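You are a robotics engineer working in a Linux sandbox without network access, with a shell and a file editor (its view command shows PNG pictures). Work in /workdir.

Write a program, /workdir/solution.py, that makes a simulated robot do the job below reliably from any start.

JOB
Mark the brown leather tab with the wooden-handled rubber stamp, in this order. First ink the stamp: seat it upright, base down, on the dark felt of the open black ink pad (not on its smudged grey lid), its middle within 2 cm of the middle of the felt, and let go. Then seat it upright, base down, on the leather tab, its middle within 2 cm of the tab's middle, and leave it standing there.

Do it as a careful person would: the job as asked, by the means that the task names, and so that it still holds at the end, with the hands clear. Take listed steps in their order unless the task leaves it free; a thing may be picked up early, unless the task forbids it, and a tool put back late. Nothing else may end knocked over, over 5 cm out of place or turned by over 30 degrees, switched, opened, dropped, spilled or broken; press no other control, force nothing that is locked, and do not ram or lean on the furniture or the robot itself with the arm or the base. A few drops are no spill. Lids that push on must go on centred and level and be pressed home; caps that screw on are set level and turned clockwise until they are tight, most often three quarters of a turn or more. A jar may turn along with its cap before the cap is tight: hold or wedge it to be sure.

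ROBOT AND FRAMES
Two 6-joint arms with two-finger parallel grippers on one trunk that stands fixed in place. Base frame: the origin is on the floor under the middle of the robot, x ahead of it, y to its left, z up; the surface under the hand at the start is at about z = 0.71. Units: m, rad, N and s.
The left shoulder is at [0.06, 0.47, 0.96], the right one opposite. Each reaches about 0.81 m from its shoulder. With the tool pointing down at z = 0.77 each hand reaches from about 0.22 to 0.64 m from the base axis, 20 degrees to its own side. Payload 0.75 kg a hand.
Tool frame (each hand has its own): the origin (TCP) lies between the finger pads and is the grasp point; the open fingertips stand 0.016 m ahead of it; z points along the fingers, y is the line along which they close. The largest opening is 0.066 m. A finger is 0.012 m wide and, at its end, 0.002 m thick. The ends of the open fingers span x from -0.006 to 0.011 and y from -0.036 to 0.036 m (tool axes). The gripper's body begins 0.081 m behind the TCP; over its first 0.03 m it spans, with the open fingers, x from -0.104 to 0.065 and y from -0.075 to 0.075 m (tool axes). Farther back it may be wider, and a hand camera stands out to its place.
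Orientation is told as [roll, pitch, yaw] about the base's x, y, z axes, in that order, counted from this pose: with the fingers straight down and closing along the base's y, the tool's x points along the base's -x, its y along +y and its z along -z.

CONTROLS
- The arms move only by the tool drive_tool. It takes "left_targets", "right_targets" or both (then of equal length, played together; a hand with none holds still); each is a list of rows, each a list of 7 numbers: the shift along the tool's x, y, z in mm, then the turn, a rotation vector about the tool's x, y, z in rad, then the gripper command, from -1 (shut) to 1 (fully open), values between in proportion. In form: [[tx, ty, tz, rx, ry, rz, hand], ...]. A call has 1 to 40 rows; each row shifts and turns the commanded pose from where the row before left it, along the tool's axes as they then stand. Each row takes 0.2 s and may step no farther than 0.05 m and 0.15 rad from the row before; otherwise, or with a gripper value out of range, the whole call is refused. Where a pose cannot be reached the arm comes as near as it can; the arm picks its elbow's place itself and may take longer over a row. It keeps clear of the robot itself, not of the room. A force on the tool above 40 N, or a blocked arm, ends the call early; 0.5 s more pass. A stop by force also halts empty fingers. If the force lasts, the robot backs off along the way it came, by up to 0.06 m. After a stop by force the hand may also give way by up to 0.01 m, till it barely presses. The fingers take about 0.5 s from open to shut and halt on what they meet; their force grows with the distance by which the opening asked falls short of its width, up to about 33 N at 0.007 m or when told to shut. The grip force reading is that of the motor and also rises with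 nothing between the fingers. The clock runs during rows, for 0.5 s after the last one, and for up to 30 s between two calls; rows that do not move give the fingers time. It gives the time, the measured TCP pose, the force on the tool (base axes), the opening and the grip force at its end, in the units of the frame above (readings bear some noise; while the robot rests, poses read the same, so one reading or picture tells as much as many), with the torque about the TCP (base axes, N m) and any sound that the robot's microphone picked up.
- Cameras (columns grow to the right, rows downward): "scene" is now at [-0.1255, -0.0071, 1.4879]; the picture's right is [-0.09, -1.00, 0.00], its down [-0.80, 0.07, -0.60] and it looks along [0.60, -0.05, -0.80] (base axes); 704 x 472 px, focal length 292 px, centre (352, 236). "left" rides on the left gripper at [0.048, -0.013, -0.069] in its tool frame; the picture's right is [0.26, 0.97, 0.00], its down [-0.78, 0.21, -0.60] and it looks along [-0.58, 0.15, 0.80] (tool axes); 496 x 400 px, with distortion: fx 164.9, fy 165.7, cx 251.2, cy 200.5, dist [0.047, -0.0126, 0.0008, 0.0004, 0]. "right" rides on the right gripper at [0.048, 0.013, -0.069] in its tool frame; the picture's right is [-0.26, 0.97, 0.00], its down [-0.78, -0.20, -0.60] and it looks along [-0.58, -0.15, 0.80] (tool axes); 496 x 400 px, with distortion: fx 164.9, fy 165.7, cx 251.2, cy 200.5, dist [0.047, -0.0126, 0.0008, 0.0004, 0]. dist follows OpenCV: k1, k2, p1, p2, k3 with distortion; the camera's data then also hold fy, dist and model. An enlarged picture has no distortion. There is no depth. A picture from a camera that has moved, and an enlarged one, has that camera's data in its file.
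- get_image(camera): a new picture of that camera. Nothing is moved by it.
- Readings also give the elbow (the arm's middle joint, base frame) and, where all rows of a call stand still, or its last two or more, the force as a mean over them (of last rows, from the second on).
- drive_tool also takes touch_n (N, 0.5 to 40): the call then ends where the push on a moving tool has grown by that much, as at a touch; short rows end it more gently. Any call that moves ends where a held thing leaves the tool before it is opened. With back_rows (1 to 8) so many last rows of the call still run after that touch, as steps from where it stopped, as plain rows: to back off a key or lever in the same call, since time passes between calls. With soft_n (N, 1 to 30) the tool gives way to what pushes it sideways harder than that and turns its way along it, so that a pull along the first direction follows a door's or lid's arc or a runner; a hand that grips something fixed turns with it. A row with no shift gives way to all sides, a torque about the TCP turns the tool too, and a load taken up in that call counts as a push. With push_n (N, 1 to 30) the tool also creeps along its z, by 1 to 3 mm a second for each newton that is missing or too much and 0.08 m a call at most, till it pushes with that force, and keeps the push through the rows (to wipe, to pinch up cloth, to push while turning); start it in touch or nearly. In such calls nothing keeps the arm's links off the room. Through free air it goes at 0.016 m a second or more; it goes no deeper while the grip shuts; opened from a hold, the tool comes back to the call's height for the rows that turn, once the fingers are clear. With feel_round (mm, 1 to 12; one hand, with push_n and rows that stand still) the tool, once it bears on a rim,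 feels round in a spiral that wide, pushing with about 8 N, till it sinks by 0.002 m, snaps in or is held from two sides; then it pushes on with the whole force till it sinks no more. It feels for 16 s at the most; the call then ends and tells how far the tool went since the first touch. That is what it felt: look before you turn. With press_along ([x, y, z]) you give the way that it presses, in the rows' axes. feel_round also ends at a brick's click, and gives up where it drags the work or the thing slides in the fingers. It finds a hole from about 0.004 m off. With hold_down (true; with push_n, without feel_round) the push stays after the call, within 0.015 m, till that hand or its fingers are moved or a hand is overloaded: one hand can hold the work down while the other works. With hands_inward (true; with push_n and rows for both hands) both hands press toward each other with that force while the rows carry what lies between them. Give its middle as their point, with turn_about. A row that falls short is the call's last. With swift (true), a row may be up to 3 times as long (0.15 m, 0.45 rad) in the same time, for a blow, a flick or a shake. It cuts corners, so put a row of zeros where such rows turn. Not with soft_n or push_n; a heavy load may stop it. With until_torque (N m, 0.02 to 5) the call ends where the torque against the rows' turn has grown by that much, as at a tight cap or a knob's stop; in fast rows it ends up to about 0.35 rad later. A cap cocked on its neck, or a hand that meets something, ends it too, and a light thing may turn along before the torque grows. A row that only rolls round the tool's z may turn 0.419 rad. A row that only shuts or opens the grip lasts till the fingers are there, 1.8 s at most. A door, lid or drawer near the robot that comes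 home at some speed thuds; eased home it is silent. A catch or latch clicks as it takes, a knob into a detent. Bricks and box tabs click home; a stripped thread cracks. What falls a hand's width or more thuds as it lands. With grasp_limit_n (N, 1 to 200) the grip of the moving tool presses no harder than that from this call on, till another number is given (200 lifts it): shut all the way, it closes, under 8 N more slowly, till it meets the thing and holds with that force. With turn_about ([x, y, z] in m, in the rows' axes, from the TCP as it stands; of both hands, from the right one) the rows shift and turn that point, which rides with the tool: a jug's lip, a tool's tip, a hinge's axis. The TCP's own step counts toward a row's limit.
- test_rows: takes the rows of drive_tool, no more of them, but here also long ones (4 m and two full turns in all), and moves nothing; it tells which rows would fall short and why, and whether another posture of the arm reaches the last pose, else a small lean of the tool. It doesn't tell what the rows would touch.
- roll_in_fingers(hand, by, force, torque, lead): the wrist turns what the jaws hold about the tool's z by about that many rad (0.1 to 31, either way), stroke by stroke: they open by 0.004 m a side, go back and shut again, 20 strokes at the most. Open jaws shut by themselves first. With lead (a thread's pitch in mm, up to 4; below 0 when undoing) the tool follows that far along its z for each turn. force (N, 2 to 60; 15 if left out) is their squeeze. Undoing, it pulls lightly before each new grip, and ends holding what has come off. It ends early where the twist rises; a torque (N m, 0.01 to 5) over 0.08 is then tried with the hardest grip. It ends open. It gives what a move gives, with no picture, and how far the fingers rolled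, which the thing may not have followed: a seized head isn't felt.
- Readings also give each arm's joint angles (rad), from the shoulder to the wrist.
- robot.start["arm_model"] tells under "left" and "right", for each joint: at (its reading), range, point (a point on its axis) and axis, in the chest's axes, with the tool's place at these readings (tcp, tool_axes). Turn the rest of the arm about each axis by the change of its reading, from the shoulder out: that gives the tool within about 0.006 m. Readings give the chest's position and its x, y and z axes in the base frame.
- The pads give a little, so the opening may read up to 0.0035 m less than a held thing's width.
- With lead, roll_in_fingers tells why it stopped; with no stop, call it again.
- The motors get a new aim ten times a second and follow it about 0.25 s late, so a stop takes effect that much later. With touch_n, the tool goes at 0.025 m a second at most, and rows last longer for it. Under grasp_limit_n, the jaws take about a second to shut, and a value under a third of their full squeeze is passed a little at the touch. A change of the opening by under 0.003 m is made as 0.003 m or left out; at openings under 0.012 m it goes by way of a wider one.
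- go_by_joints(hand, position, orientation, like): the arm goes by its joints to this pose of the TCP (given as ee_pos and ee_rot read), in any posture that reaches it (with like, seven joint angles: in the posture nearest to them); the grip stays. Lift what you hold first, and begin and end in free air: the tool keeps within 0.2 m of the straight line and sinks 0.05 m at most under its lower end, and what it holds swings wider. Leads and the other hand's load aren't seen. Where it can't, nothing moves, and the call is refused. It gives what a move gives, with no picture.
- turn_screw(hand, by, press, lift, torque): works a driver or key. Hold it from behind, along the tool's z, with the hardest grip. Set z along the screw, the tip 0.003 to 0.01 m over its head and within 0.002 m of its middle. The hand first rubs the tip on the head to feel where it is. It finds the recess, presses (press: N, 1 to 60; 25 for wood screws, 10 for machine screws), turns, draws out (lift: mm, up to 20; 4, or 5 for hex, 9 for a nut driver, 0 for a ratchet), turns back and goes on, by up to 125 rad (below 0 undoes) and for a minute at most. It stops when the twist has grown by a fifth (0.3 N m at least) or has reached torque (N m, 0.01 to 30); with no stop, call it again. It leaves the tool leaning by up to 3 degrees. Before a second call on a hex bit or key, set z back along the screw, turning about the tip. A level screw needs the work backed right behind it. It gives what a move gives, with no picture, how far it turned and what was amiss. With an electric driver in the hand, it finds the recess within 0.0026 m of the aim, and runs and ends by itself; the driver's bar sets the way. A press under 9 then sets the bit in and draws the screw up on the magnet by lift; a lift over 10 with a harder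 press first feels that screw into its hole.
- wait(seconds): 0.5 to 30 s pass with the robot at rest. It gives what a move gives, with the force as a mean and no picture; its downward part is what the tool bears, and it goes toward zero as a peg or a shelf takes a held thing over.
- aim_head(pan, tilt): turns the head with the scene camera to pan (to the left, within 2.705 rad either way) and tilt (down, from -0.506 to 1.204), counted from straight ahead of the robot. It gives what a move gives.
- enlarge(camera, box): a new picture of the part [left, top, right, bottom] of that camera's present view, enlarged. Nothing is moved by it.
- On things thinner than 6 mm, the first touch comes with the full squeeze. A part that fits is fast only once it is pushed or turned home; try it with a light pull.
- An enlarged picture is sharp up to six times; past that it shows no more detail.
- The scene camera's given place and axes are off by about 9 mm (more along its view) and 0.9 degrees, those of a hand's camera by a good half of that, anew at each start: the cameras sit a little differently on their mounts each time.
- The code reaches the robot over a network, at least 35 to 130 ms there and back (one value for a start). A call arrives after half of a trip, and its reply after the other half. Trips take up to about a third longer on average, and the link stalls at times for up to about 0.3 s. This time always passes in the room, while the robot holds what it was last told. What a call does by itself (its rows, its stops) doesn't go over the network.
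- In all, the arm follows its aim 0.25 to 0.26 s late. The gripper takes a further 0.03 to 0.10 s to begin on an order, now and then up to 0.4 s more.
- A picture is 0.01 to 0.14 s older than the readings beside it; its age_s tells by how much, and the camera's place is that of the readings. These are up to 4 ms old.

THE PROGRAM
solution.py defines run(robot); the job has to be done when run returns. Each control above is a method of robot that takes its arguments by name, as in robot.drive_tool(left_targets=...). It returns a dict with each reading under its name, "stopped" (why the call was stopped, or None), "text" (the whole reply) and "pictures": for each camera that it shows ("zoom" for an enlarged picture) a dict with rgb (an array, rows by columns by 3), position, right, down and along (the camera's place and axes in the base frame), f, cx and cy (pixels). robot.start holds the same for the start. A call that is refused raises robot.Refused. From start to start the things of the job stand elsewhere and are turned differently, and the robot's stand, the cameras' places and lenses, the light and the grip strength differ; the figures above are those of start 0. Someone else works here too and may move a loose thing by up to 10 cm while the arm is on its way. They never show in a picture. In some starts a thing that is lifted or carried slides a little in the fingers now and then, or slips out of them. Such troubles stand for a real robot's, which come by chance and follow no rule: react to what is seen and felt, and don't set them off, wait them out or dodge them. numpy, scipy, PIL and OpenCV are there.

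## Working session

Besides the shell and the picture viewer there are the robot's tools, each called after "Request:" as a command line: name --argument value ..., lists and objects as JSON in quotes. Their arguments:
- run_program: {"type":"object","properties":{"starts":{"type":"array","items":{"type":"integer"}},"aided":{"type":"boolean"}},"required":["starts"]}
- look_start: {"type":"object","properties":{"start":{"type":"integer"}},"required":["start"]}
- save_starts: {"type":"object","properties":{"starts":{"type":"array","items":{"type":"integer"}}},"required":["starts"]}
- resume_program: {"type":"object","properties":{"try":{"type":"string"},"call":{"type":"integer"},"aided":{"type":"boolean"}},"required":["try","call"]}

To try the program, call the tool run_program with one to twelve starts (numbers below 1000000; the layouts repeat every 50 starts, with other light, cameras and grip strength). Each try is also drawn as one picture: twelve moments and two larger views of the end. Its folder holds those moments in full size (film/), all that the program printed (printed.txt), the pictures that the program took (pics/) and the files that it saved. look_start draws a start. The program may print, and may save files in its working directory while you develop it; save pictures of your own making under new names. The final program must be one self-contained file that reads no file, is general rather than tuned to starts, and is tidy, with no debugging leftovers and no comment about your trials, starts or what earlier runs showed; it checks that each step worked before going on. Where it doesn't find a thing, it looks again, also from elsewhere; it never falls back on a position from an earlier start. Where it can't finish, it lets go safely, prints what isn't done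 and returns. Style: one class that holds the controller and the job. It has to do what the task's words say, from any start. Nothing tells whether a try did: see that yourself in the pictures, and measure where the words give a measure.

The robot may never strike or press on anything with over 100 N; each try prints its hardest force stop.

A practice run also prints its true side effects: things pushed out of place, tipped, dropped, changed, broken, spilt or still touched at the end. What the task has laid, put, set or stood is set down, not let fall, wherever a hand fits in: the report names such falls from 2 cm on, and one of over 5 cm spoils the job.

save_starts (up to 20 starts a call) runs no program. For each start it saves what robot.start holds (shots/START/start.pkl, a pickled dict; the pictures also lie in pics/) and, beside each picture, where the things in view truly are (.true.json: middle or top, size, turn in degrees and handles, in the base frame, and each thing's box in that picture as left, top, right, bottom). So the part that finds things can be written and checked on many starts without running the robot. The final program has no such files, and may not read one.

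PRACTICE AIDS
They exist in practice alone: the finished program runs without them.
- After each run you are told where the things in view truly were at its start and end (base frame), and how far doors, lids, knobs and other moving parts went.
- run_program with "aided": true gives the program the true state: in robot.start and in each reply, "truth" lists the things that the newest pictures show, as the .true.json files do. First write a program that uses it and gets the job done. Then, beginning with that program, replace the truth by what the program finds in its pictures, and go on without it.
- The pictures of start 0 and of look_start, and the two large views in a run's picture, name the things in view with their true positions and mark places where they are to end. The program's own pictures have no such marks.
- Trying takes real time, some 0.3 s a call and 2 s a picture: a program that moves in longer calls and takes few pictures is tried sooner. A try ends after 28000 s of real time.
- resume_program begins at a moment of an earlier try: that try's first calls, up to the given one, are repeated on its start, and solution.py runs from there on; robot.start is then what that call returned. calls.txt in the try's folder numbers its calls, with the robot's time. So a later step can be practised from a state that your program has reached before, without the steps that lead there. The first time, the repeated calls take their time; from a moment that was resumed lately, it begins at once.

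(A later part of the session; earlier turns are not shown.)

```bash
cd /workdir && cat solution.py | sed -n 1,420p
```

```text
"""Ink the rubber stamp on its pad, then leave it standing on the leather tab.

Things are found by matching the outlines of small 3-D models in the pictures: the scene camera
gives their rough places, a hand's camera guides the last centimetres. A pose is a pair
(rotation matrix, position), and a pixel is a complex number, column + 1j * row.
"""
from contextlib import suppress
from itertools import product
from types import SimpleNamespace

import cv2
import numpy as np
from scipy.spatial.transform import Rotation

UP = np.array([0.0, 0.0, 1.0])
DOWN = np.diag([-1.0, 1.0, -1.0])
TABLE = 0.71
KNOB = 0.062 * UP  # the knob's middle over the stamp's base; the stamp's pose is that of its knob
SIDES = {'left': 1, 'right': -1}


# Geometry

def turn(vector):
    return Rotation.from_rotvec(vector).as_matrix()


def turn_between(start, end):
    return Rotation.from_matrix(end @ start.T).as_rotvec()


def placed(points, pose):
    return points @ pose[0].T + pose[1]


def compose(outer, inner):
    return outer[0] @ inner[0], placed(inner[1], outer)


def inverse(pose):
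    return pose[0].T, -pose[1] @ pose[0]


def shifted(pose, shift):
    return pose[0], pose[1] + shift


def between(start, end, share):
    return (turn(share * turn_between(start[0], end[0])) @ start[0],
            start[1] + share * (end[1] - start[1]))


def apart(a, b):
    """Level distance between two poses."""
    return np.linalg.norm((a[1] - b[1])[:2])


def lean(pose):
    return np.arccos(np.clip(pose[0][2, 2], -1, 1))


def lies(stamp):
    return lean(stamp) > 0.7


def hanging(stamp, hinge):
    """The pose that a lying stamp swings to when its knob is lifted on a level hinge.

    Friction in the hinge stops it a little short of upright.
    """
    axis = stamp[0][:, 2]
    angle = np.arctan2(np.cross(axis, UP) @ hinge, axis @ UP)
    return turn(hinge * (angle - 0.25 * np.sign(angle))) @ stamp[0], stamp[1]


def grid(xs, ys, z=0.0):
    return np.array([[x, y, z] for x in xs for y in ys])


# Models: convex parts, nearest the top first, given in mm from the middle of the underside

def slab(length, width, corner, layers, y=0):
    """A box with round corners; layers are (height, inset)."""
    return np.array([[sx * (length / 2 - corner + (corner - inset) * np.cos(a)),
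                      sy * (width / 2 - corner + (corner - inset) * np.sin(a)) + y, z]
                     for z, inset in layers for sx in (1, -1) for sy in (1, -1)
                     for a in np.linspace(0, np.pi / 2, 5)]) / 1000


def lathe(profile):
    """A turned part; the profile is (radius, height)."""
    return np.array([[r * np.cos(a), r * np.sin(a), z] for r, z in profile
                     for a in np.arange(24) * np.pi / 12]) / 1000


def patch(length, width, z, y=0, count=6):
    return grid(np.linspace(-length, length, count) / 2000,
                (np.linspace(-width, width, count * 2 // 3) / 2 + y) / 1000, z / 1000)


def rests(step, span, pitch=(0, 0, 0), height=0):
    """Poses in which a thing can rest on a level top, turned in steps of degrees."""
    return [(turn(UP * yaw) @ turn(np.radians(pitch)), UP * height / 1000)
            for yaw in np.radians(np.arange(0, span, step))]


# tint: red over green, green over blue and brightness, as logarithms less the table's; roughness.
# shading: how much an edge of brightness counts beside one of colour.
# seams: whether a part's outline shows against the parts after it.
# found: the least score of a fit that is taken for the thing.
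STAMP = SimpleNamespace(
    name='stamp', step=0.003, yaw_step=12, shading=1.0, seams=True, found=0.42,
    tint=(-0.11, -0.39, 0.1, 2), tint_range=(0.09, 0.18, 0.5, 3),
    parts=[part - KNOB for part in (
        lathe([(16 * np.cos(a), 62 + 16 * np.sin(a)) for a in np.radians(range(0, 90, 17))]
              + [(15.4, 57), (11.5, 49), (6.8, 39)]),
        lathe([(8.7, 18.5), (8.4, 21.5), (6.6, 33), (6.6, 42)]),
        slab(62, 31.5, 3.5, [(4, 3.5), (5, 1), (7.5, 0), (15, 0), (17.5, 1), (18.5, 3.5)]))],
    skin=np.vstack([patch(48, 18, 14)[::2], patch(14, 14, 62)[::2]]) - KNOB,
    rests=(rests(12, 180, height=62) + rests(12, 360, (90, 0, 0), 16)
           + rests(12, 360, (0, 109, 0), 16)))
PAD = SimpleNamespace(
    name='ink pad', step=0.005, yaw_step=6, shading=0.1, seams=False, found=0.5, seat=0.014,
    tint=(-0.36, -0.75, -0.3, 2), tint_range=(0.13, 0.25, 0.8, 2),
    parts=[slab(108.5, 69, 3, [(0, 0), (16, 0)]), slab(108.5, 84.5, 3, [(0, 0), (8, 0)], 66)],
    skin=np.vstack([patch(88, 50, 14), patch(88, 50, 2, 72)]), rests=rests(6, 360))
TAB = SimpleNamespace(
    name='leather tab', step=0.003, yaw_step=12, shading=0.5, seams=False, found=0.62, seat=0.003,
    tint=(-0.06, -0.62, -0.2, 2), tint_range=(0.08, 0.2, 0.3, 2),
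    parts=[slab(69.7, 29.7, 8.3, [(2, 0), (3, 0)])], skin=patch(56, 18, 3), rests=rests(12, 180))

# Tool frame: outline of the open +y fingertip, the whole finger, and corners of the gripper's body.
FINGERTIP = np.array([[12.3, 40.9, 0], [9, 33.3, 16], [-1, 33.3, 16], [-9.9, 35.7, -8]]) / 1000
FINGER = np.array([[9, 33, 16], [-1, 33, 16], [21, 60, -42], [-26, 38, -50], [-26, 70, -50]]) / 1000
BODY = np.array([[x, y, z] for x in (-104, 65) for y in (-50, 50) for z in (-81, -110)]
                + [[0, y, z] for y in (-85, 85) for z in (-50, -110)]
                + [[x, y, z] for x, z in ((80, -75), (66, -54)) for y in (-35, 35)]) / 1000
DECK = grid((0.05, 0.17), (-0.6, 0.6), 0.86)

NOTHING = SimpleNamespace(score=0, match=0)


# Pictures

def make_view(picture):
    """A picture's camera, its colours against the table's, and its edges against its grain."""
    rgb = cv2.GaussianBlur(picture['rgb'].astype(np.float32), (0, 0), 1.1) + 8
    red, green, blue = rgb.transpose(2, 0, 1)
    total = red + green + blue
    layers = np.dstack([blue / total, green / total, np.log(total)])
    slope = cv2.Sobel(layers, -1, 1, 0) + 1j * cv2.Sobel(layers, -1, 0, 1)
    slope /= np.median(np.abs(slope[::3, ::3]), axis=(0, 1)) + 1e-4
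    colour = np.log(np.dstack([red / green, green / blue, total]))
    warmth = colour[..., 0] + colour[..., 1]
    colour -= np.median(colour[warmth > np.percentile(warmth, 96) - 0.25], axis=0)
    power = (np.abs(slope) ** 2).sum(2)
    roughness = cv2.medianBlur((10 * np.log1p(power)).astype(np.uint8), 21) / np.float32(10)
    return SimpleNamespace(
        eye=np.array(picture['position'], float), f=picture['f'],
        axes=np.array([picture['right'], picture['down'], picture['along']]),
        centre=complex(picture['cx'] - 0.5, picture['cy'] - 0.5), slope=slope,
        field=(slope ** 2).sum(2) / (power + 16), tint=np.dstack([colour, roughness]),
        clear=np.ones(total.shape, np.float32))


def project(view, points):
    c = (points - view.eye) @ view.axes.T
    return view.centre + view.f * (c[..., 0] + 1j * c[..., 1]) / np.maximum(c[..., 2], 0.005)


def sample(image, pixels):
    if np.iscomplexobj(image):
        pairs = image.view(np.float32).reshape(*image.shape[:2], -1)
        return sample(pairs, pixels).view(np.complex64).reshape(pixels.shape + image.shape[2:])
    maps = [np.atleast_2d(part).astype(np.float32) for part in (pixels.real, pixels.imag)]
    return cv2.remap(image, *maps, cv2.INTER_LINEAR).reshape(pixels.shape + image.shape[2:])


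def hull(pixels):
    corners = np.c_[pixels.real, pixels.imag].astype(np.float32)
    return cv2.convexHull(corners, returnPoints=False).ravel()


def hiding(view, parts, pose=(np.eye(3), np.zeros(3))):
    """The view without what these parts hide."""
    clear = view.clear.copy()
    for part in parts:
        pixels = project(view, placed(part, pose))
        pixels = pixels[hull(pixels)]
        corners = np.c_[pixels.real, pixels.imag].round().astype(np.int32)
        cv2.fillConvexPoly(clear, corners, 0)
        cv2.polylines(clear, [corners], True, 0, 5)
    return SimpleNamespace(**{**vars(view), 'clear': clear})


def likeness(tint, middle, spread):
    """1 where the colour is within the range, falling to 0 outside it."""
    excess = np.maximum(np.abs(tint - np.float32(middle)) / np.float32(spread) - 1, 0)
    return np.exp(-2 * (excess ** 2).sum(-1))


def outline(view, model, pose, count):
    """Points on the model's outline and the outline's outward normals in the picture."""
    rims = []
    for part in model.parts:
        points = placed(part, pose)
        pixels = project(view, points)
        order = hull(pixels)
        order = np.r_[order, order[0]]
        rims.append((points[order], pixels[order], np.diff(pixels[order])))
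    gap = sum(np.abs(sides).sum() for _, _, sides in rims) / count
    found, normals = [], []
    for i, (corners, _, sides) in enumerate(rims):
        run = np.r_[0, np.cumsum(np.abs(sides))]
        marks = np.arange(gap / 2, run[-1], gap)
        k = np.searchsorted(run, marks) - 1
        share = (marks - run[k]) / np.abs(sides[k])
        points = corners[k] + share[:, None] * (corners[k + 1] - corners[k])
        pixels = project(view, points)[:, None]
        keep = np.ones(len(points), bool)
        for _, rim, walls in rims[:i] + ([] if model.seams else rims[i + 1:]):
            keep &= (((pixels - rim[:-1]) * np.conj(walls)).imag / np.abs(walls)).min(1) < -1.5
        found.append(points[keep])
        normals.append((-1j * sides[k] / np.abs(sides[k]))[keep])
    return np.vstack(found), np.concatenate(normals)


def edges(view, pixels, normals, reach, shading):
    """For each outline pixel, the way to the best edge along its normal and that edge's weight."""
    steps = np.arange(-int(2.5 * reach) - 1, int(2.5 * reach) + 1.1, 0.5)
    probes = pixels[:, None] + normals[:, None] * steps
    slope = sample(view.slope, probes) * np.conj(normals)[:, None, None] * [1, 1, shading]
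    across = (slope.real ** 2).sum(2)
    weight = np.maximum(across - (slope.imag ** 2).sum(2), 0) / (across + 16)
    weight *= (across > np.roll(across, 1, 1)) & (across >= np.roll(across, -1, 1))
    weight *= (sample(view.clear, probes) > 0.99) & (sample(view.clear, pixels) > 0.99)[:, None]
    merit = weight * across ** 0.15 * np.exp(-0.5 * (steps / reach) ** 2)
    rows, k = np.arange(len(pixels)), merit[:, 1:-1].argmax(1) + 1
    a, b, c = across[rows, k - 1], across[rows, k], across[rows, k + 1]
    return steps[k] + 0.25 * np.clip((a - c) / (a - 2 * b + c - 1e-9), -1, 1), weight[rows, k]


def align(view, trace, pose, spread, shading=1.0, reaches=(8, 6, 5, 4, 3, 2, 2, 1.5)):
    """Draw an outline, trace(pose), onto the edges; spread tells how well the pose is known.

    Gives the new pose, how well the visible outline matches, and the share that is visible.
    """
    start, firmness = pose, np.array(spread) ** -2.0
    for reach in reaches:
        points, normals = trace(pose)
        offset, weight = edges(view, project(view, points), normals, reach, shading)
        c = (points - view.eye) @ view.axes.T
        depthwise = -(normals.real * c[:, 0] + normals.imag * c[:, 1]) / c[:, 2]
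        pull = np.c_[normals.real, normals.imag, depthwise] * view.f / c[:, 2:] @ view.axes
        gain = np.c_[pull, np.cross(points - pose[1], pull)]
        back = np.r_[start[1] - pose[1], turn_between(pose[0], start[0])]
        change = np.zeros(6)
        for _ in range(4):
            weighted = gain.T * weight / (4 + (4 * (offset - gain @ change) / reach) ** 2)
            change = np.linalg.solve(weighted @ gain + np.diag(firmness),
                                     weighted @ offset + back * firmness)
        pose = turn(change[3:]) @ pose[0], pose[1] + change[:3]
    points, normals = trace(pose)
    pixels = project(view, points)
    leeway = max(1.2, 0.0006 * view.f / np.linalg.norm(pose[1] - view.eye))
    offset, weight = edges(view, pixels, normals, 1.25 * leeway, shading)
    visible = sample(view.clear, pixels) > 0.99
    facing = (normals * np.exp(1j * np.pi / 8 * np.arange(8))[:, None]).real ** 2
    matches = facing @ (weight * np.exp(-0.5 * (offset / leeway) ** 2)) / (facing @ visible + 0.5)
    depth = np.maximum((points - view.eye) @ view.axes[2], 0.005)
    return pose, (matches.mean() + matches.min()) / 2, np.average(visible, weights=depth)


def fit(view, model, pose, spread):
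    """Refine a pose; the score weighs outline, colour and how much of the thing is in sight."""
    pose, match, visible = align(view, lambda at: outline(view, model, at, 160), pose, spread,
                                 model.shading)
    skin = project(view, placed(model.skin, pose))
    clear = sample(view.clear, skin)
    alike = likeness(sample(view.tint, skin), model.tint, model.tint_range)
    colour = (alike @ clear + 0.5) / (clear.sum() + 1)
    score = match * min(1, colour / 0.7) * min(1, visible / 0.7) ** 0.7
    return SimpleNamespace(pose=pose, score=score, match=match, visible=visible, view=view)


def search(view, model, poses, spots, spread, keep=8):
    """The best fit of the model in one of these poses, with its middle over one of the spots."""
    distance = np.linalg.norm(spots.mean(0) - view.eye)
    blur = 0.6 * model.step * view.f / distance
    field = cv2.GaussianBlur(np.dstack([view.field.real, view.field.imag]) * view.clear[..., None],
                             (0, 0), blur).view(np.complex64)[..., 0]
    alike = likeness(view.tint, model.tint, model.tint_range) * view.clear
    near = cv2.blur(alike + 1 - view.clear, (int(6 * blur),) * 2)
    cells = np.round((spots[:, :2] - spots[:, :2].mean(0)) / (0.3 * distance)) @ [1, 1000]
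    leads = []
    for cell in np.unique(cells):
        group = spots[cells == cell]
        group = group[sample(near, project(view, group + UP * 0.01)) > 0.15]
        if len(group) == 0:
            continue
        middle = group.mean(0)
        shifts = (group - middle)[:, None]
        for turned, lift in poses:
            pose = turned, middle + lift - turned @ model.skin.mean(0) * [1, 1, 0]
            points, normals = outline(view, model, pose, 56)
            pixels = project(view, points + shifts)
            match = (sample(field, pixels) * np.conj(normals ** 2)).real.sum(1)
            match /= np.maximum(sample(view.clear, pixels).sum(1), 0.6 * len(points))
            skin = project(view, placed(model.skin, pose) + shifts)
            match *= sample(alike, skin).sum(1) / np.maximum(sample(view.clear, skin).sum(1), 6)
            k = match.argmax()
            leads.append((match[k], shifted(pose, shifts[k, 0])))
    leads.sort(key=lambda lead: -lead[0])
    fits = [fit(view, model, pose, spread) for _, pose in leads[:keep]]
    return max(fits, key=lambda found: found.score, default=NOTHING)


def felt_darkness(view, pose):
    """How much darker the pad's felt looks than its lid in this pose; 0 where one is hidden."""
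    shades = []
    for half in (patch(80, 44, 14, count=20), patch(80, 44, 3, 73.5, count=20)):
        pixels = project(view, placed(half, pose))
        tint = sample(view.tint, pixels)[sample(view.clear, pixels) > 0.99]
        grey = likeness(tint[:, :2], PAD.tint[:2], PAD.tint_range[:2]) > 0.5
        if grey.sum() < 0.13 * len(half):
            return 0.0
        shades.append(np.median(tint[grey, 2]))
    return shades[1] - shades[0]


def felt_first(found, darkness, spread):
    """The pad's outline fits either way round: take the dark half for the felt, if one is."""
    if abs(darkness) < 0.1:
        return NOTHING
    half_round = turn(UP * np.pi), np.array([0, 0.0735, 0])
    return found if darkness > 0 else fit(found.view, PAD, compose(found.pose, half_round), spread)


def fingertip_outline(view, pose):
    points, normals = [], []
    for side in (1, -1):
        corners = placed((FINGERTIP * [1, side, 1])[::side], pose)
        for a, b, count in zip(corners, corners[1:], (12, 6, 12)):
            way = project(view, b) - project(view, a)
            points += list(np.linspace(a, b, count + 4)[2:-2])
            normals += [1j * way / abs(way)] * count
    return np.array(points), np.array(normals)


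def camera_offset(view, tool):
    """How far a hand's camera sits from its told place (tool axes), from the open fingertips."""
    points, normals = fingertip_outline(view, tool)
    span = np.arange(-0.02, 0.0201, 0.001)
    shifts = np.array(list(product(span, span[6:-6], span[::2]))) @ tool[0].T
    pixels = project(view, points + shifts[:, None])
    outside, inside = (sample(view.tint[..., 2].copy(), pixels + k * normals) for k in (2.5, -2.5))
    guess = shifted(tool, shifts[np.clip(outside - inside, -0.5, 0.5).mean(1).argmax()])
    pose, match, _ = align(view, lambda at: fingertip_outline(view, at), guess,
                           (0.005,) * 3 + (1e-4,) * 3, reaches=(2, 2, 1.5))
    return (tool[1] - pose[1]) @ tool[0], match


# Arm postures

def attitude(heading, tilt):
    """The fingers down, leaning outward by tilt toward the heading (degrees)."""
    return turn(UP * np.radians(heading)) @ turn([0, -np.radians(tilt), 0]) @ DOWN


def shoulder(hand):
    return np.array([0.06, 0.47 * SIDES[hand], 0.96])


def parking(hand):
    return DOWN, np.array([0.36, 0.42 * SIDES[hand], 0.98])


def strain(hand, pose):
    """How awkward a tool pose is for the arm; infinite where it is out of reach or not clear."""
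    upper, fore, wrist = 0.306, 0.300, 0.200
    fingers = pose[0][:, 2]
    arm = pose[1] - wrist * fingers - shoulder(hand)
    reach = np.linalg.norm(arm)
    body = placed(BODY, pose)
    deck_gap = np.maximum(body[:, 0] - 0.165, body[:, 2] - 0.87).min()
    if not 0.15 < reach < 0.602 or deck_gap < 0 or body[:, 2].min() < TABLE + 0.025:
        return np.inf
    outward = arm * [1, 1, 0] / np.hypot(*arm[:2])
    slope = (np.arcsin(arm[2] / reach)
             - np.arccos((reach ** 2 + fore ** 2 - upper ** 2) / (2 * reach * fore)))
    forearm = outward * np.cos(slope) + UP * np.sin(slope)
    hinge = np.cross(forearm, fingers)
    hinge /= np.linalg.norm(hinge) + 1e-9
    cosines = forearm @ fingers, hinge @ np.cross(UP, outward), hinge @ pose[0][:, 1]
    bend, twist, roll = np.arccos(np.clip(cosines, -1, 1))
    if not 0.3 < bend < 2.05 or twist > 1.6 or roll > 2.6:
        return np.inf
    terms = ((0.7 - bend) / 0.25, twist, roll / 1.6,
             (reach - 0.53) / 0.04, (reach - 0.565) / 0.009,
             (0.04 - deck_gap) / 0.02, (0.02 - deck_gap) / 0.006)
    return (np.maximum(terms, 0) ** 2).sum()


def way_strain(hand, start, end):
    """The strain at the end of a straight move, with that along it and its turn."""
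    cost = strain(hand, end)
    if cost < np.inf:
        cost += 0.5 * max(strain(hand, between(start, end, share)) for share in (0.25, 0.5, 0.75))
    return cost + (np.linalg.norm(turn_between(start[0], end[0])) / 2) ** 2


class StampJob:
    """Drives the arms and does the job. A step that fails raises RuntimeError and is begun anew."""

    JOINTS = [0, 1, 3, 4, 5, 6]
    PLAY = np.array([3, 17, 8, 2, 5, 4]) / 1000  # rad by which friction holds each joint back
    PARKED = [0.16, -0.14, 0, 2.0, 0, 1.29, 0.16]  # the joints at the parking pose
    CAGED = np.array([0.001, 0, -0.010])  # the knob in the tool frame, deep between the fingers
    PINCHED = np.array([0.001, 0, 0.004])  # the same for a lying stamp, the tips clear of the table
    MIDDLE = np.eye(3), np.array([0.34, 0, TABLE])  # where both hands reach well
```

```bash
cd /workdir && cat solution.py | sed -n 420,960p
```

```text
    MIDDLE = np.eye(3), np.array([0.34, 0, TABLE])  # where both hands reach well
    LOOKOUTS = ((0.28, 0.15, 0), (0.27, 0.06, -90), (0.30, 0.42, -75), (0.30, 0.15, -75),
                (0.36, 0.38, 0))  # x, y and heading of the left hand; the right one mirrors them
    CARRY = 0.038  # height of the carried stamp over the table
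    TOLERANCE = 0.013  # how far from the middle the stamp may be seen to stand
    SCENE_SPREAD = (0.01, 0.01, 0.005, 0.01, 0.01, 0.2)
    HAND_SPREAD = (0.01, 0.01, 0.01, 0.06, 0.06, 0.2)
    ATTEMPTS = 14

    def __init__(self, robot):
        self.robot = robot
        self.reading = robot.start
        self.arms = robot.start['arm_model']
        self.aim = {hand: self.tool(hand)[0] for hand in SIDES}
        self.slack = {hand: np.zeros(6) for hand in SIDES}
        self.grip = {hand: 1.0 for hand in SIDES}
        self.mount = {hand: (np.zeros(3), 0.6) for hand in SIDES}  # camera offset, match to beat
        self.where = {}
        self.seen_by_hand = set()
        self.overview = []
        self.load = None
        self.plan = None
        self.failed = []

    # Moving

    def tool(self, hand):
        turned = Rotation.from_euler('xyz', self.reading[hand + '_ee_rot']).as_matrix()
        return turned @ DOWN, np.array(self.reading[hand + '_ee_pos'])

    def joints(self, hand):
        return np.array(self.reading[hand + '_joint angles'])[self.JOINTS]

    def jacobian(self, hand):
        arm, link = self.arms[hand], (np.eye(3), np.zeros(3))
        axes, points = [], []
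        for i, angle in zip(self.JOINTS, self.joints(hand)):
            axis, point = np.array(arm['axis'][i]), np.array(arm['point'][i])
            axes.append(link[0] @ axis)
            points.append(placed(point, link))
            turned = turn(axis * (angle - arm['at'][i]))
            link = compose(link, (turned, point - turned @ point))
        return np.c_[np.cross(axes, placed(np.array(arm['tcp']), link) - points), axes].T

    def drive(self, hand, twists, **options):
        """One call of drive_tool; each twist is a shift and a turn in base axes."""
        rows, aim, before = [], self.aim[hand], self.joints(hand)
        for twist in twists:
            rows.append([*(1000 * twist[:3] @ aim).tolist(), *(twist[3:] @ aim).tolist(),
                         self.grip[hand]])
            aim = turn(twist[3:]) @ aim
        self.reading = self.robot.drive_tool(**{hand + '_targets': rows}, **options)
        self.aim[hand] = aim
        moved = self.joints(hand) - before
        self.slack[hand] = np.where(np.abs(moved) > 0.0025, np.sign(moved) * self.PLAY,
                                    self.slack[hand])
        if self.reading['stopped'] or np.linalg.norm(turn_between(aim, self.tool(hand)[0])) > 0.07:
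            self.aim[hand], self.slack[hand] = self.tool(hand)[0], np.zeros(6)
        if self.load and self.reading[self.load.hand + '_opening'] < 0.012:
            self.load = None
            raise RuntimeError('the stamp slipped out of the fingers')
        if self.reading['stopped']:
            raise RuntimeError(f"the {hand} arm was stopped: {self.reading['stopped']}")

    def step(self, hand, goal, stride):
        """Go a short way, first taking up the friction play of the joints that change direction."""
        now, jacobian = self.tool(hand), self.jacobian(hand)
        twist = np.r_[goal[1] - now[1], turn_between(now[0], goal[0])]
        change = np.linalg.solve(jacobian.T @ jacobian + 1e-5 * np.eye(6), jacobian.T @ twist)
        slack = np.where(np.abs(change) > 0.002, np.sign(change) * self.PLAY, self.slack[hand])
        take_up = jacobian @ (slack - self.slack[hand])
        self.slack[hand] = slack
        count = int(max(np.linalg.norm(twist[:3]) / stride, np.linalg.norm(twist[3:]) / 0.13)) + 1
        self.drive(hand, [take_up] + [twist / count] * count)

    def move(self, hand, goal, within=0.004, stride=0.02):
        """Go straight to a tool pose, at stride metres a row, and close in by the readings."""
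        start = self.tool(hand)
        legs = int(max(np.linalg.norm(goal[1] - start[1]) / (4 * stride),
                       np.linalg.norm(turn_between(start[0], goal[0])) / 0.8)) + 1
        for leg in range(1, legs + 5):
            if np.linalg.norm(goal[1] - self.tool(hand)[1]) < within and \
                    np.linalg.norm(turn_between(self.tool(hand)[0], goal[0])) < 10 * within:
                return
            waypoint = between(start, goal, min(leg / legs, 1))
            self.step(hand, waypoint, stride)
            if np.linalg.norm(waypoint[1] - self.tool(hand)[1]) > 0.035:
                raise RuntimeError(f'the {hand} arm did not get where it was sent')

    def set_grip(self, hand, grip, force=200):
        self.grip[hand] = grip
        self.drive(hand, [np.zeros(6)] * (8 if force < 8 else 1), grasp_limit_n=force)

    def park(self, hand):
        """Open the empty hand and take it up and out to its side."""
        if self.grip[hand] < 1:
            self.set_grip(hand, 1.0)
        now, goal = self.tool(hand), parking(hand)
        if now[1][2] < 0.86:
            now = shifted(now, UP * (0.88 - now[1][2]))
            self.move(hand, now, 0.012, 0.03)
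        with suppress(RuntimeError):
            if np.linalg.norm(turn_between(now[0], DOWN)) > 2.4:
                # The short way round may wind the wrist up, so the hand first faces along its arm.
                x, y, _ = now[1] - shoulder(hand)
                halfway = attitude(np.degrees(np.arctan2(y, x)), 0), (now[1] + goal[1]) / 2
                self.move(hand, halfway, 0.02, 0.045)
            self.move(hand, goal, 0.02, 0.045)
        if np.abs(self.joints(hand) - np.take(self.PARKED, self.JOINTS)).max() > 0.5:
            self.reading = self.robot.go_by_joints(hand=hand, position=goal[1].tolist(),
                                                   orientation=[0, 0, 0], like=self.PARKED)
            self.aim[hand], self.slack[hand] = DOWN, np.zeros(6)
        self.move(hand, goal, 0.02, 0.045)

    # Looking

    def enlarged(self, camera, box):
        reply = self.robot.enlarge(camera=camera, box=[float(edge) for edge in box])
        return make_view(reply['pictures']['zoom'])

    def fingers(self, hand):
        finger = FINGER + [0, (self.reading[hand + '_opening'] - 0.066) / 2, 0]
        return [finger, finger * [1, -1, 1]]

    def calibrated(self, hand):
        return self.mount[hand][1] >= 0.8

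    def look(self, hand):
        """A view from the hand's camera, set right against the fingertips."""
        view, tool = self.enlarged(hand, (58, 0, 438, 302)), self.tool(hand)
        if self.grip[hand] == 1 and not self.calibrated(hand):
            self.mount[hand] = max(self.mount[hand], camera_offset(view, tool), key=lambda m: m[1])
        view.eye += tool[0] @ self.mount[hand][0]
        return hiding(view, self.fingers(hand), tool)

    def scene_tile(self, camera, y):
        """An enlarged view of the table about this y, and the middle of what it shows."""
        middle = np.array([0.40, y, TABLE])
        pixel = project(camera, middle + UP * 0.02)
        rows, columns = camera.clear.shape
        half = 0.32 * camera.f * np.array([1, rows / columns])
        centre = np.clip([pixel.real, pixel.imag], half, [columns, rows] - half)
        return hiding(self.enlarged('scene', [*(centre - half), *(centre + half)]), [DECK]), middle

    def bare(self, view, *models):
        """The view without those of these things whose places are known."""
        for model in models:
            if model.name in self.where:
                view = hiding(view, model.parts, self.where[model.name])
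        return view

    def scan(self, model, views, spread, doubt=0.0):
        """Search whole views for a thing, and note its pose if it is there.

        The stamp's base looks much like the tab; doubt is how far off its noted place it may show.
        """
        best = NOTHING
        for view, middle in views:
            span = np.arange(-0.27, 0.27, model.step)
            spots = grid(span, span) + middle
            if model is STAMP and PAD.name in self.where:
                from_felt = placed(spots, inverse(self.where[PAD.name]))[:, :2]
                spots[(np.abs(from_felt) < [0.054, 0.035]).all(1), 2] += PAD.seat
            if model is TAB and STAMP.name in self.where:
                from_stamp = np.linalg.norm((spots - self.where[STAMP.name][1])[:, :2], axis=1)
                view, spots = self.bare(view, STAMP), spots[from_stamp >= doubt]
            best = max(best, search(view, model, model.rests, spots, spread), key=lambda f: f.score)
        if best.score <= model.found:
            return
        if model is PAD:
            darkness = max((felt_darkness(view, best.pose) for view, _ in views), key=abs)
            best = felt_first(best, darkness, spread)
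        if best is not NOTHING:
            self.where[model.name] = best.pose

    def survey(self):
        """Find the things afresh with the scene camera, the hands out of the way."""
        for hand in SIDES:
            self.park(hand)
            if not self.calibrated(hand):
                self.look(hand)  # out here the dark fingertips show well
        camera = make_view(self.robot.get_image(camera='scene')['pictures']['scene'])
        tiles = [self.scene_tile(camera, y) for y in (0.2, -0.2)]
        self.where, self.seen_by_hand = {}, set()
        for model in (PAD, STAMP, TAB):
            self.scan(model, tiles, self.SCENE_SPREAD)
        self.overview = [self.bare(view, PAD, STAMP, TAB) for view, _ in tiles]

    def look_round(self, target):
        """Seek the stamp and the target with the hands' cameras if the survey missed them."""
        for (x, y, heading), hand in product(self.LOOKOUTS, SIDES):
            missing = [model for model in (PAD, STAMP, TAB) if model.name not in self.where]
            if not any(model is STAMP or model is target for model in missing):
                return
            turned = attitude(heading * SIDES[hand], 0)
            place = np.array([x, y * SIDES[hand], TABLE])
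            self.move(hand, (turned, place + UP * 0.21), 0.02, 0.045)
            views = [(self.look(hand), place - 0.12 * turned[:, 0])]
            for model in missing:
                self.scan(model, views, self.HAND_SPREAD, doubt=0.06)
            self.seen_by_hand |= {model.name for model in missing} & set(self.where)
            self.park(hand)
        if target is TAB and STAMP.name in self.where:
            # A tab that shows nowhere may lie under the stamp; it is seen once that is lifted.
            self.where.setdefault(TAB.name, shifted(self.where[STAMP.name], -KNOB))
        for model in (STAMP, target):
            if model.name not in self.where:
                raise RuntimeError(f'the {model.name} was not found')

    def track(self, view, model):
        """Find a thing in a hand's view, near its noted pose or else farther off, and note it."""
        noted = self.where[model.name]
        middle = placed(model.skin.mean(0), noted) * [1, 1, 0] + UP * noted[1][2]

        def within(radius, turns):
            span = np.arange(-radius, radius, model.step)
            poses = [(turn(UP * np.radians(k * model.yaw_step)) @ noted[0], UP * lift)
                     for k in range(-turns, turns + 1) for lift in (-0.008, 0, 0.008)]
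            return search(view, model, poses, grid(span, span) + middle, self.HAND_SPREAD)

        best = within(0.036, 1)
        near = best.score > model.found or (best.match > 0.7 and best.score > 0.3)
        if not near:
            # Glare can spoil the colours; in the very place, the outline alone will do.
            best = fit(view, model, noted, self.HAND_SPREAD)
            near = best.match > 0.58 and best.visible > 0.4 and apart(best.pose, noted) < 0.012
        if not near or best.score < 0.55:
            far = within(0.14, 180 // model.yaw_step)
            if far.score > max(0.62, near * (best.score + 0.1)):
                best = far
            elif not near:
                return False
        if model is PAD:
            # The hand shades the pad, so the way it lay before has a say as well.
            darkness = felt_darkness(view, best.pose) + 0.25 * best.pose[0][:, 0] @ noted[0][:, 0]
            best = felt_first(best, darkness, self.HAND_SPREAD)
            if best is NOTHING:
                return False
        self.where[model.name] = best.pose
        self.seen_by_hand.add(model.name)
        return True

    def look_past_load(self):
        """Measure how the stamp now sits in the fingers; give the view of what lies beyond it."""
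        view, tool = self.look(self.load.hand), self.tool(self.load.hand)
        turned, knob = compose(tool, self.load.pose)
        opening = self.reading[self.load.hand + '_opening']
        slides = (0,) if abs(opening - self.load.opening) < 0.0007 else (0, 0.006, 0.012, 0.018)
        as_it_was = fit(view, STAMP, (turned, knob), (0.0007,) * 3 + (0.01,) * 3)
        best = max((fit(view, STAMP, (turn(tool[0][:, 1] * swing) @ turned, knob - UP * slide),
                        (0.003,) * 3 + (0.08,) * 3)
                    for slide, swing in product(slides, (0, -0.2, 0.2))), key=lambda f: f.match)
        if best.match > max(as_it_was.match + 0.06, 0.4):
            self.load.pose, self.load.opening = compose(inverse(tool), best.pose), opening
        return hiding(view, STAMP.parts, compose(tool, self.load.pose))

    def reconcile(self, error):
        """Shift what the scene camera saw by its error against a hand's camera."""
        for view in self.overview:
            view.eye = view.eye + error
        for name in set(self.where) - self.seen_by_hand:
            self.where[name] = shifted(self.where[name], error)

    def clutter(self, points):
        """The share of these table points at which the survey showed something strange."""
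        shares = []
        for view in self.overview:
            pixels = project(view, points * [1, 1, 0] + UP * TABLE)
            wood = likeness(sample(view.tint, pixels), (-0.04, -0.1, 0, 2), (0.13, 0.3, 0.6, 2.5))
            shares.append(np.mean((1 - wood) * sample(view.clear, pixels)))
        return max(shares)

    # Planning

    def seats(self, target):
        """The two poses in which the stamp stands squarely on the middle of the target."""
        return [compose(self.where[target.name], (turn(UP * yaw), UP * target.seat + KNOB))
                for yaw in (0, np.pi)]

    def free_seats(self, near):
        """Poses of the stamp standing on bare table, as near as may be to a given pose."""
        taken = [placed(model.skin, self.where[model.name])
                 for model in (PAD, TAB) if model.name in self.where]

        def cost(spot):
            crowded = any(np.linalg.norm(points - spot, axis=1).min() < 0.07 for points in taken)
            distance = np.hypot(*(spot - near[1])[:2])
            return distance + crowded + self.clutter(spot + patch(110, 110, 0))

        spot = min(grid(np.arange(0.29, 0.5, 0.02), np.arange(-0.4, 0.41, 0.02), TABLE), key=cost)
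        return [(turn(UP * yaw), spot + KNOB) for yaw in np.arange(8) * np.pi / 4]

    def hold(self):
        return self.PINCHED if lies(self.where[STAMP.name]) else self.CAGED

    def grip_pose(self, turned, standoff=0.0):
        return turned, self.where[STAMP.name][1] - turned @ (self.hold() + UP * standoff)

    def grips(self, hands, seats, direct):
        """The ways in which these hands can take the stamp to one of the seats, with costs."""
        stamp, carry = self.where[STAMP.name], UP * self.CARRY
        under_fingers = grid((-0.015, 0, 0.015), (-0.05, -0.04, 0.04, 0.05))
        for hand, heading, tilt in product(hands, range(-150, 151, 15), range(0, 41, 8)):
            turned = attitude(heading, tilt)
            grip, askew = self.grip_pose(turned), abs(turned[:, 1] @ stamp[0][:, 2])
            cost = strain(hand, grip)
            if cost == np.inf or askew > 0.5:
                continue
            cost += 0.5 * way_strain(hand, parking(hand), self.grip_pose(turned, 0.08))
            cost += (tilt / 17) ** 2 + lies(stamp) * (askew / 0.15) ** 2
            cost += 6 * self.clutter(placed(under_fingers, grip))
            cost += 1.5 * sum(hand == old.hand and abs(heading - old.heading) <= 15
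                              for old in self.failed)
            if self.plan and hand == self.plan.hand:
                cost -= 4 + 2 * np.allclose(turned, self.plan.turned)
            held = compose(inverse(hanging(stamp, turned[:, 1]) if lies(stamp) else stamp), grip)
            for seat in seats:
                place = compose(seat, held)
                way = way_strain(hand, shifted(grip, carry), shifted(place, carry))
                yield SimpleNamespace(cost=cost + way + 0.5 * strain(hand, place), hand=hand,
                                      heading=heading, turned=turned, seat=seat, direct=direct)

    def make_plan(self, target, hands):
        """Choose a grip that serves for the target, or else for a free spot on the way there."""
        stamp = self.where[STAMP.name]
        if lies(stamp):
            ways = list(self.grips(hands, self.free_seats(stamp), False))
        else:
            ways = list(self.grips(hands, self.seats(target), True))
            if apart(stamp, self.MIDDLE) > 0.1:
                ways += self.grips(hands, self.free_seats(self.MIDDLE), False)
        # An inked stamp is put on the table only where nothing else will do.
        detour = 11 if target is PAD else 100
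        best = min(ways, key=lambda way: way.cost + detour * (not way.direct), default=None)
        if best is None or best.cost == np.inf:
            raise RuntimeError(f'no hand can take the stamp to the {target.name}')
        self.plan = best
        return best

    # The job

    def hover(self, target):
        """Bring a hand over the stamp, and plan anew by what that hand's camera shows."""
        plan = self.make_plan(target, SIDES)
        for first in (True, False, False, False):
            before = self.where[STAMP.name]
            self.move(plan.hand, self.grip_pose(plan.turned, 0.08), 0.008, 0.04)
            if not self.track(self.look(plan.hand), STAMP):
                raise RuntimeError('the stamp is no longer where it was seen')
            error = (self.where[STAMP.name][1] - before[1]) * [1, 1, 0]
            if np.linalg.norm(error) < 0.055:
                self.reconcile(error)
            old, plan = plan, self.make_plan(target, SIDES if first else [plan.hand])
            if plan.hand != old.hand:
                self.park(old.hand)
            elif np.allclose(plan.turned, old.turned) and np.linalg.norm(error) < 0.025:
                return plan
        raise RuntimeError('the hand did not settle over the stamp')

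    def home_in(self, plan):
        """Set the open fingers round the knob in stages, guided by the hand's camera."""
        hand, standoffs = plan.hand, [0.048, 0.022, 0]
        for _ in range(7):
            before = self.where[STAMP.name]
            self.move(hand, self.grip_pose(plan.turned, standoffs[0]),
                      0.004 if standoffs[0] else 0.002, 0.015)
            seen = self.track(self.look(hand), STAMP)
            jump = apart(before, self.where[STAMP.name])
            if not seen or jump > 0.015 + standoffs[0] / 2:
                raise RuntimeError('the stamp moved as the hand came down')
            miss = np.abs(placed(self.where[STAMP.name][1], inverse(self.tool(hand))) - self.hold())
            if (miss < [0.003, 0.0025, 0.0035]).all():
                return
            if jump < 0.008 and len(standoffs) > 1:
                standoffs.pop(0)
        if miss.max() > 0.007:
            raise RuntimeError('the fingers could not be set round the knob')

    def lift(self, plan):
        """Grip the knob and lift. A lying stamp is held so lightly that it swings upright."""
        hand, stamp, tool = plan.hand, self.where[STAMP.name], self.tool(plan.hand)
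        fallen = lies(stamp)
        self.set_grip(hand, -1.0, 2 if fallen else 200)
        opening = self.reading[hand + '_opening']
        if not 0.02 < opening < 0.035:
            raise RuntimeError('the fingers did not close on the knob')
        turned, knob = compose(inverse(tool), hanging(stamp, tool[0][:, 1]) if fallen else stamp)
        self.load = SimpleNamespace(hand=hand, pose=(turned, knob * [1, 0, 1]), opening=opening,
                                    home=plan.seat if fallen else stamp)
        rise = max(TABLE + self.CARRY + KNOB[2] - stamp[1][2], 0.025)
        self.move(hand, shifted(self.tool(hand), UP * rise), 0.005, 0.006 if fallen else 0.012)
        if fallen:
            self.set_grip(hand, -1.0)

    def holding_at(self, seat, height):
        """The tool pose that holds the stamp this far over a seat."""
        return compose(shifted(seat, UP * height), inverse(self.load.pose))

    def viewpoint(self, target, goal, view, tried):
        """An untried tool pose near the goal where fingers and stamp hide little of the target."""
        hand, tool = self.load.hand, self.tool(self.load.hand)
        margin = grid((-0.01, 0.01), (-0.01, 0.01))[:, None]

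        def cost(pose):
            seen_as = compose(tool, compose(inverse(pose), self.where[target.name]))
            rim = outline(view, target, seen_as, 40)[0] + margin
            hidden = 1 - sample(view.clear, project(view, rim)).mean()
            under = placed(patch(90, 60, 0), compose(pose, self.load.pose))
            return (10 * hidden + 15 * apart(pose, goal) + 0.3 * strain(hand, pose)
                    + 6 * self.clutter(under) + 20 * sum(apart(pose, old) < 0.05 for old in tried))

        ring = [turn(UP * a) @ [r, 0, 0] for r in (0.03, 0.06) for a in np.arange(12) * np.pi / 6]
        return min([goal] + [shifted(goal, shift) for shift in ring], key=cost)

    def bring_over(self, target):
        """Carry the stamp over the target, following it if it has been moved; give the seat."""
        hand, height = self.load.hand, self.CARRY - target.seat
        view, tried = self.look_past_load(), []
        for _ in range(7):
            expected = self.where[target.name]
            goal = self.holding_at(self.easiest_seat(target), height)
            spot = self.viewpoint(target, goal, view, tried)
            self.move(hand, spot, 0.005)
            view = self.look_past_load()
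            if not self.track(view, target):
                tried.append(spot)
                if len(tried) == 3:
                    break
            elif apart(expected, self.where[target.name]) < 0.02:
                goal = self.holding_at(self.easiest_seat(target), height - 0.008)
                self.move(hand, goal, 0.004, 0.015)
                view, expected = self.look_past_load(), self.where[target.name]
                close = fit(view, target, expected, (0.004, 0.004, 0.003, 0.02, 0.02, 0.05))
                if close.match > 0.55 and close.visible > 0.25:
                    self.where[target.name] = close.pose
                else:
                    self.track(view, target)
                if apart(expected, self.where[target.name]) < 0.012:
                    return self.easiest_seat(target)
        raise RuntimeError(f'the {target.name} is no longer where it was seen')

    def easiest_seat(self, target):
        hand, seats = self.load.hand, self.seats(target)
        costs = [way_strain(hand, self.tool(hand), self.holding_at(seat, 0.02)) for seat in seats]
        if min(costs) == np.inf:
            raise RuntimeError(f'the {target.name} is out of reach with this grip')
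        return seats[np.argmin(costs)]

    def set_down(self, seat):
        """Lower the stamp until it bears on the seat, let go and draw the hand back."""
        hand = self.load.hand
        self.move(hand, self.holding_at(seat, 0.010), 0.003, 0.012)
        self.step(hand, self.holding_at(seat, 0), 0.005)
        for force in (4, 7):
            self.drive(hand, [np.zeros(6)] * 12, push_n=force,
                       press_along=(-UP @ self.aim[hand]).tolist())
            self.look_past_load()
            if compose(self.tool(hand), self.load.pose)[1][2] < seat[1][2] + 0.006:
                break
        self.where[STAMP.name], self.load = compose(self.tool(hand), self.load.pose), None
        for grip in (0.15, 1.0):
            self.set_grip(hand, grip)
        now = self.tool(hand)
        self.move(hand, shifted(now, -0.06 * now[0][:, 2]), 0.008)

    def stand_at(self, seat):
        """Carry the stamp to a seat that needs no looking for, and set it down."""
        self.look_past_load()
        self.move(self.load.hand, self.holding_at(seat, 0.03), 0.005)
        self.set_down(seat)

    def transfer(self, target):
        """Take the stamp to the target or a stage nearer; tell if it is seen on the target."""
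        plan = self.hover(target)
        self.home_in(plan)
        self.lift(plan)
        if not plan.direct:
            self.stand_at(plan.seat)
            return False
        seat = self.bring_over(target)
        self.set_down(seat)
        if not self.track(self.look(plan.hand), STAMP):
            raise RuntimeError('the stamp is not standing where it was put')
        stamp = self.where[STAMP.name]
        return apart(stamp, seat) < self.TOLERANCE and lean(stamp) < 0.25

    def shown_off(self, target):
        """Whether the survey shows the stamp fallen or off the target, which it may well hide."""
        stamp = self.where.get(STAMP.name)
        if stamp is None or lies(stamp) or target.name not in self.where:
            return stamp is not None and lies(stamp)
        # Depth is the camera's weak measure, so the two are compared along its line of sight.
        sight = stamp[1] - self.overview[0].eye
        offset = stamp[1] - self.seats(target)[0][1]
        return np.linalg.norm(offset - sight * offset[2] / sight[2]) > self.TOLERANCE + 0.002

    def stand_clear(self):
        """Set down a stamp that is still held and take both hands away, as far as that goes."""
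        with suppress(RuntimeError, self.robot.Refused):
            if self.load:
                self.stand_at(self.load.home)
        self.load = None
        for hand in SIDES:
            with suppress(RuntimeError, self.robot.Refused):
                self.park(hand)

    def run(self):
        steps, seated = [PAD, TAB], False
        self.robot.aim_head(pan=0.0, tilt=0.97)
        for _ in range(self.ATTEMPTS):
            try:
                if self.load:
                    self.stand_at(self.load.home)
                self.survey()
                if seated and not self.shown_off(steps[0]):
                    print(f'The stamp stands on the {steps.pop(0).name}.')
                    if not steps:
                        return
                    self.failed = []
                seated, self.plan = False, None
                self.look_round(steps[0])
                if lies(self.where[STAMP.name]):
                    steps = [PAD, TAB]  # standing it up on the table spends its ink
                seated = self.transfer(steps[0])
            except (RuntimeError, self.robot.Refused) as trouble:
                print(f'Beginning the step anew: {trouble}.')
                if self.plan:
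                    self.failed.append(self.plan)
        self.stand_clear()
        for step in steps:
            print(f'Not done: the stamp was not seated on the {step.name}.')


def run(robot):
    StampJob(robot).run()
```

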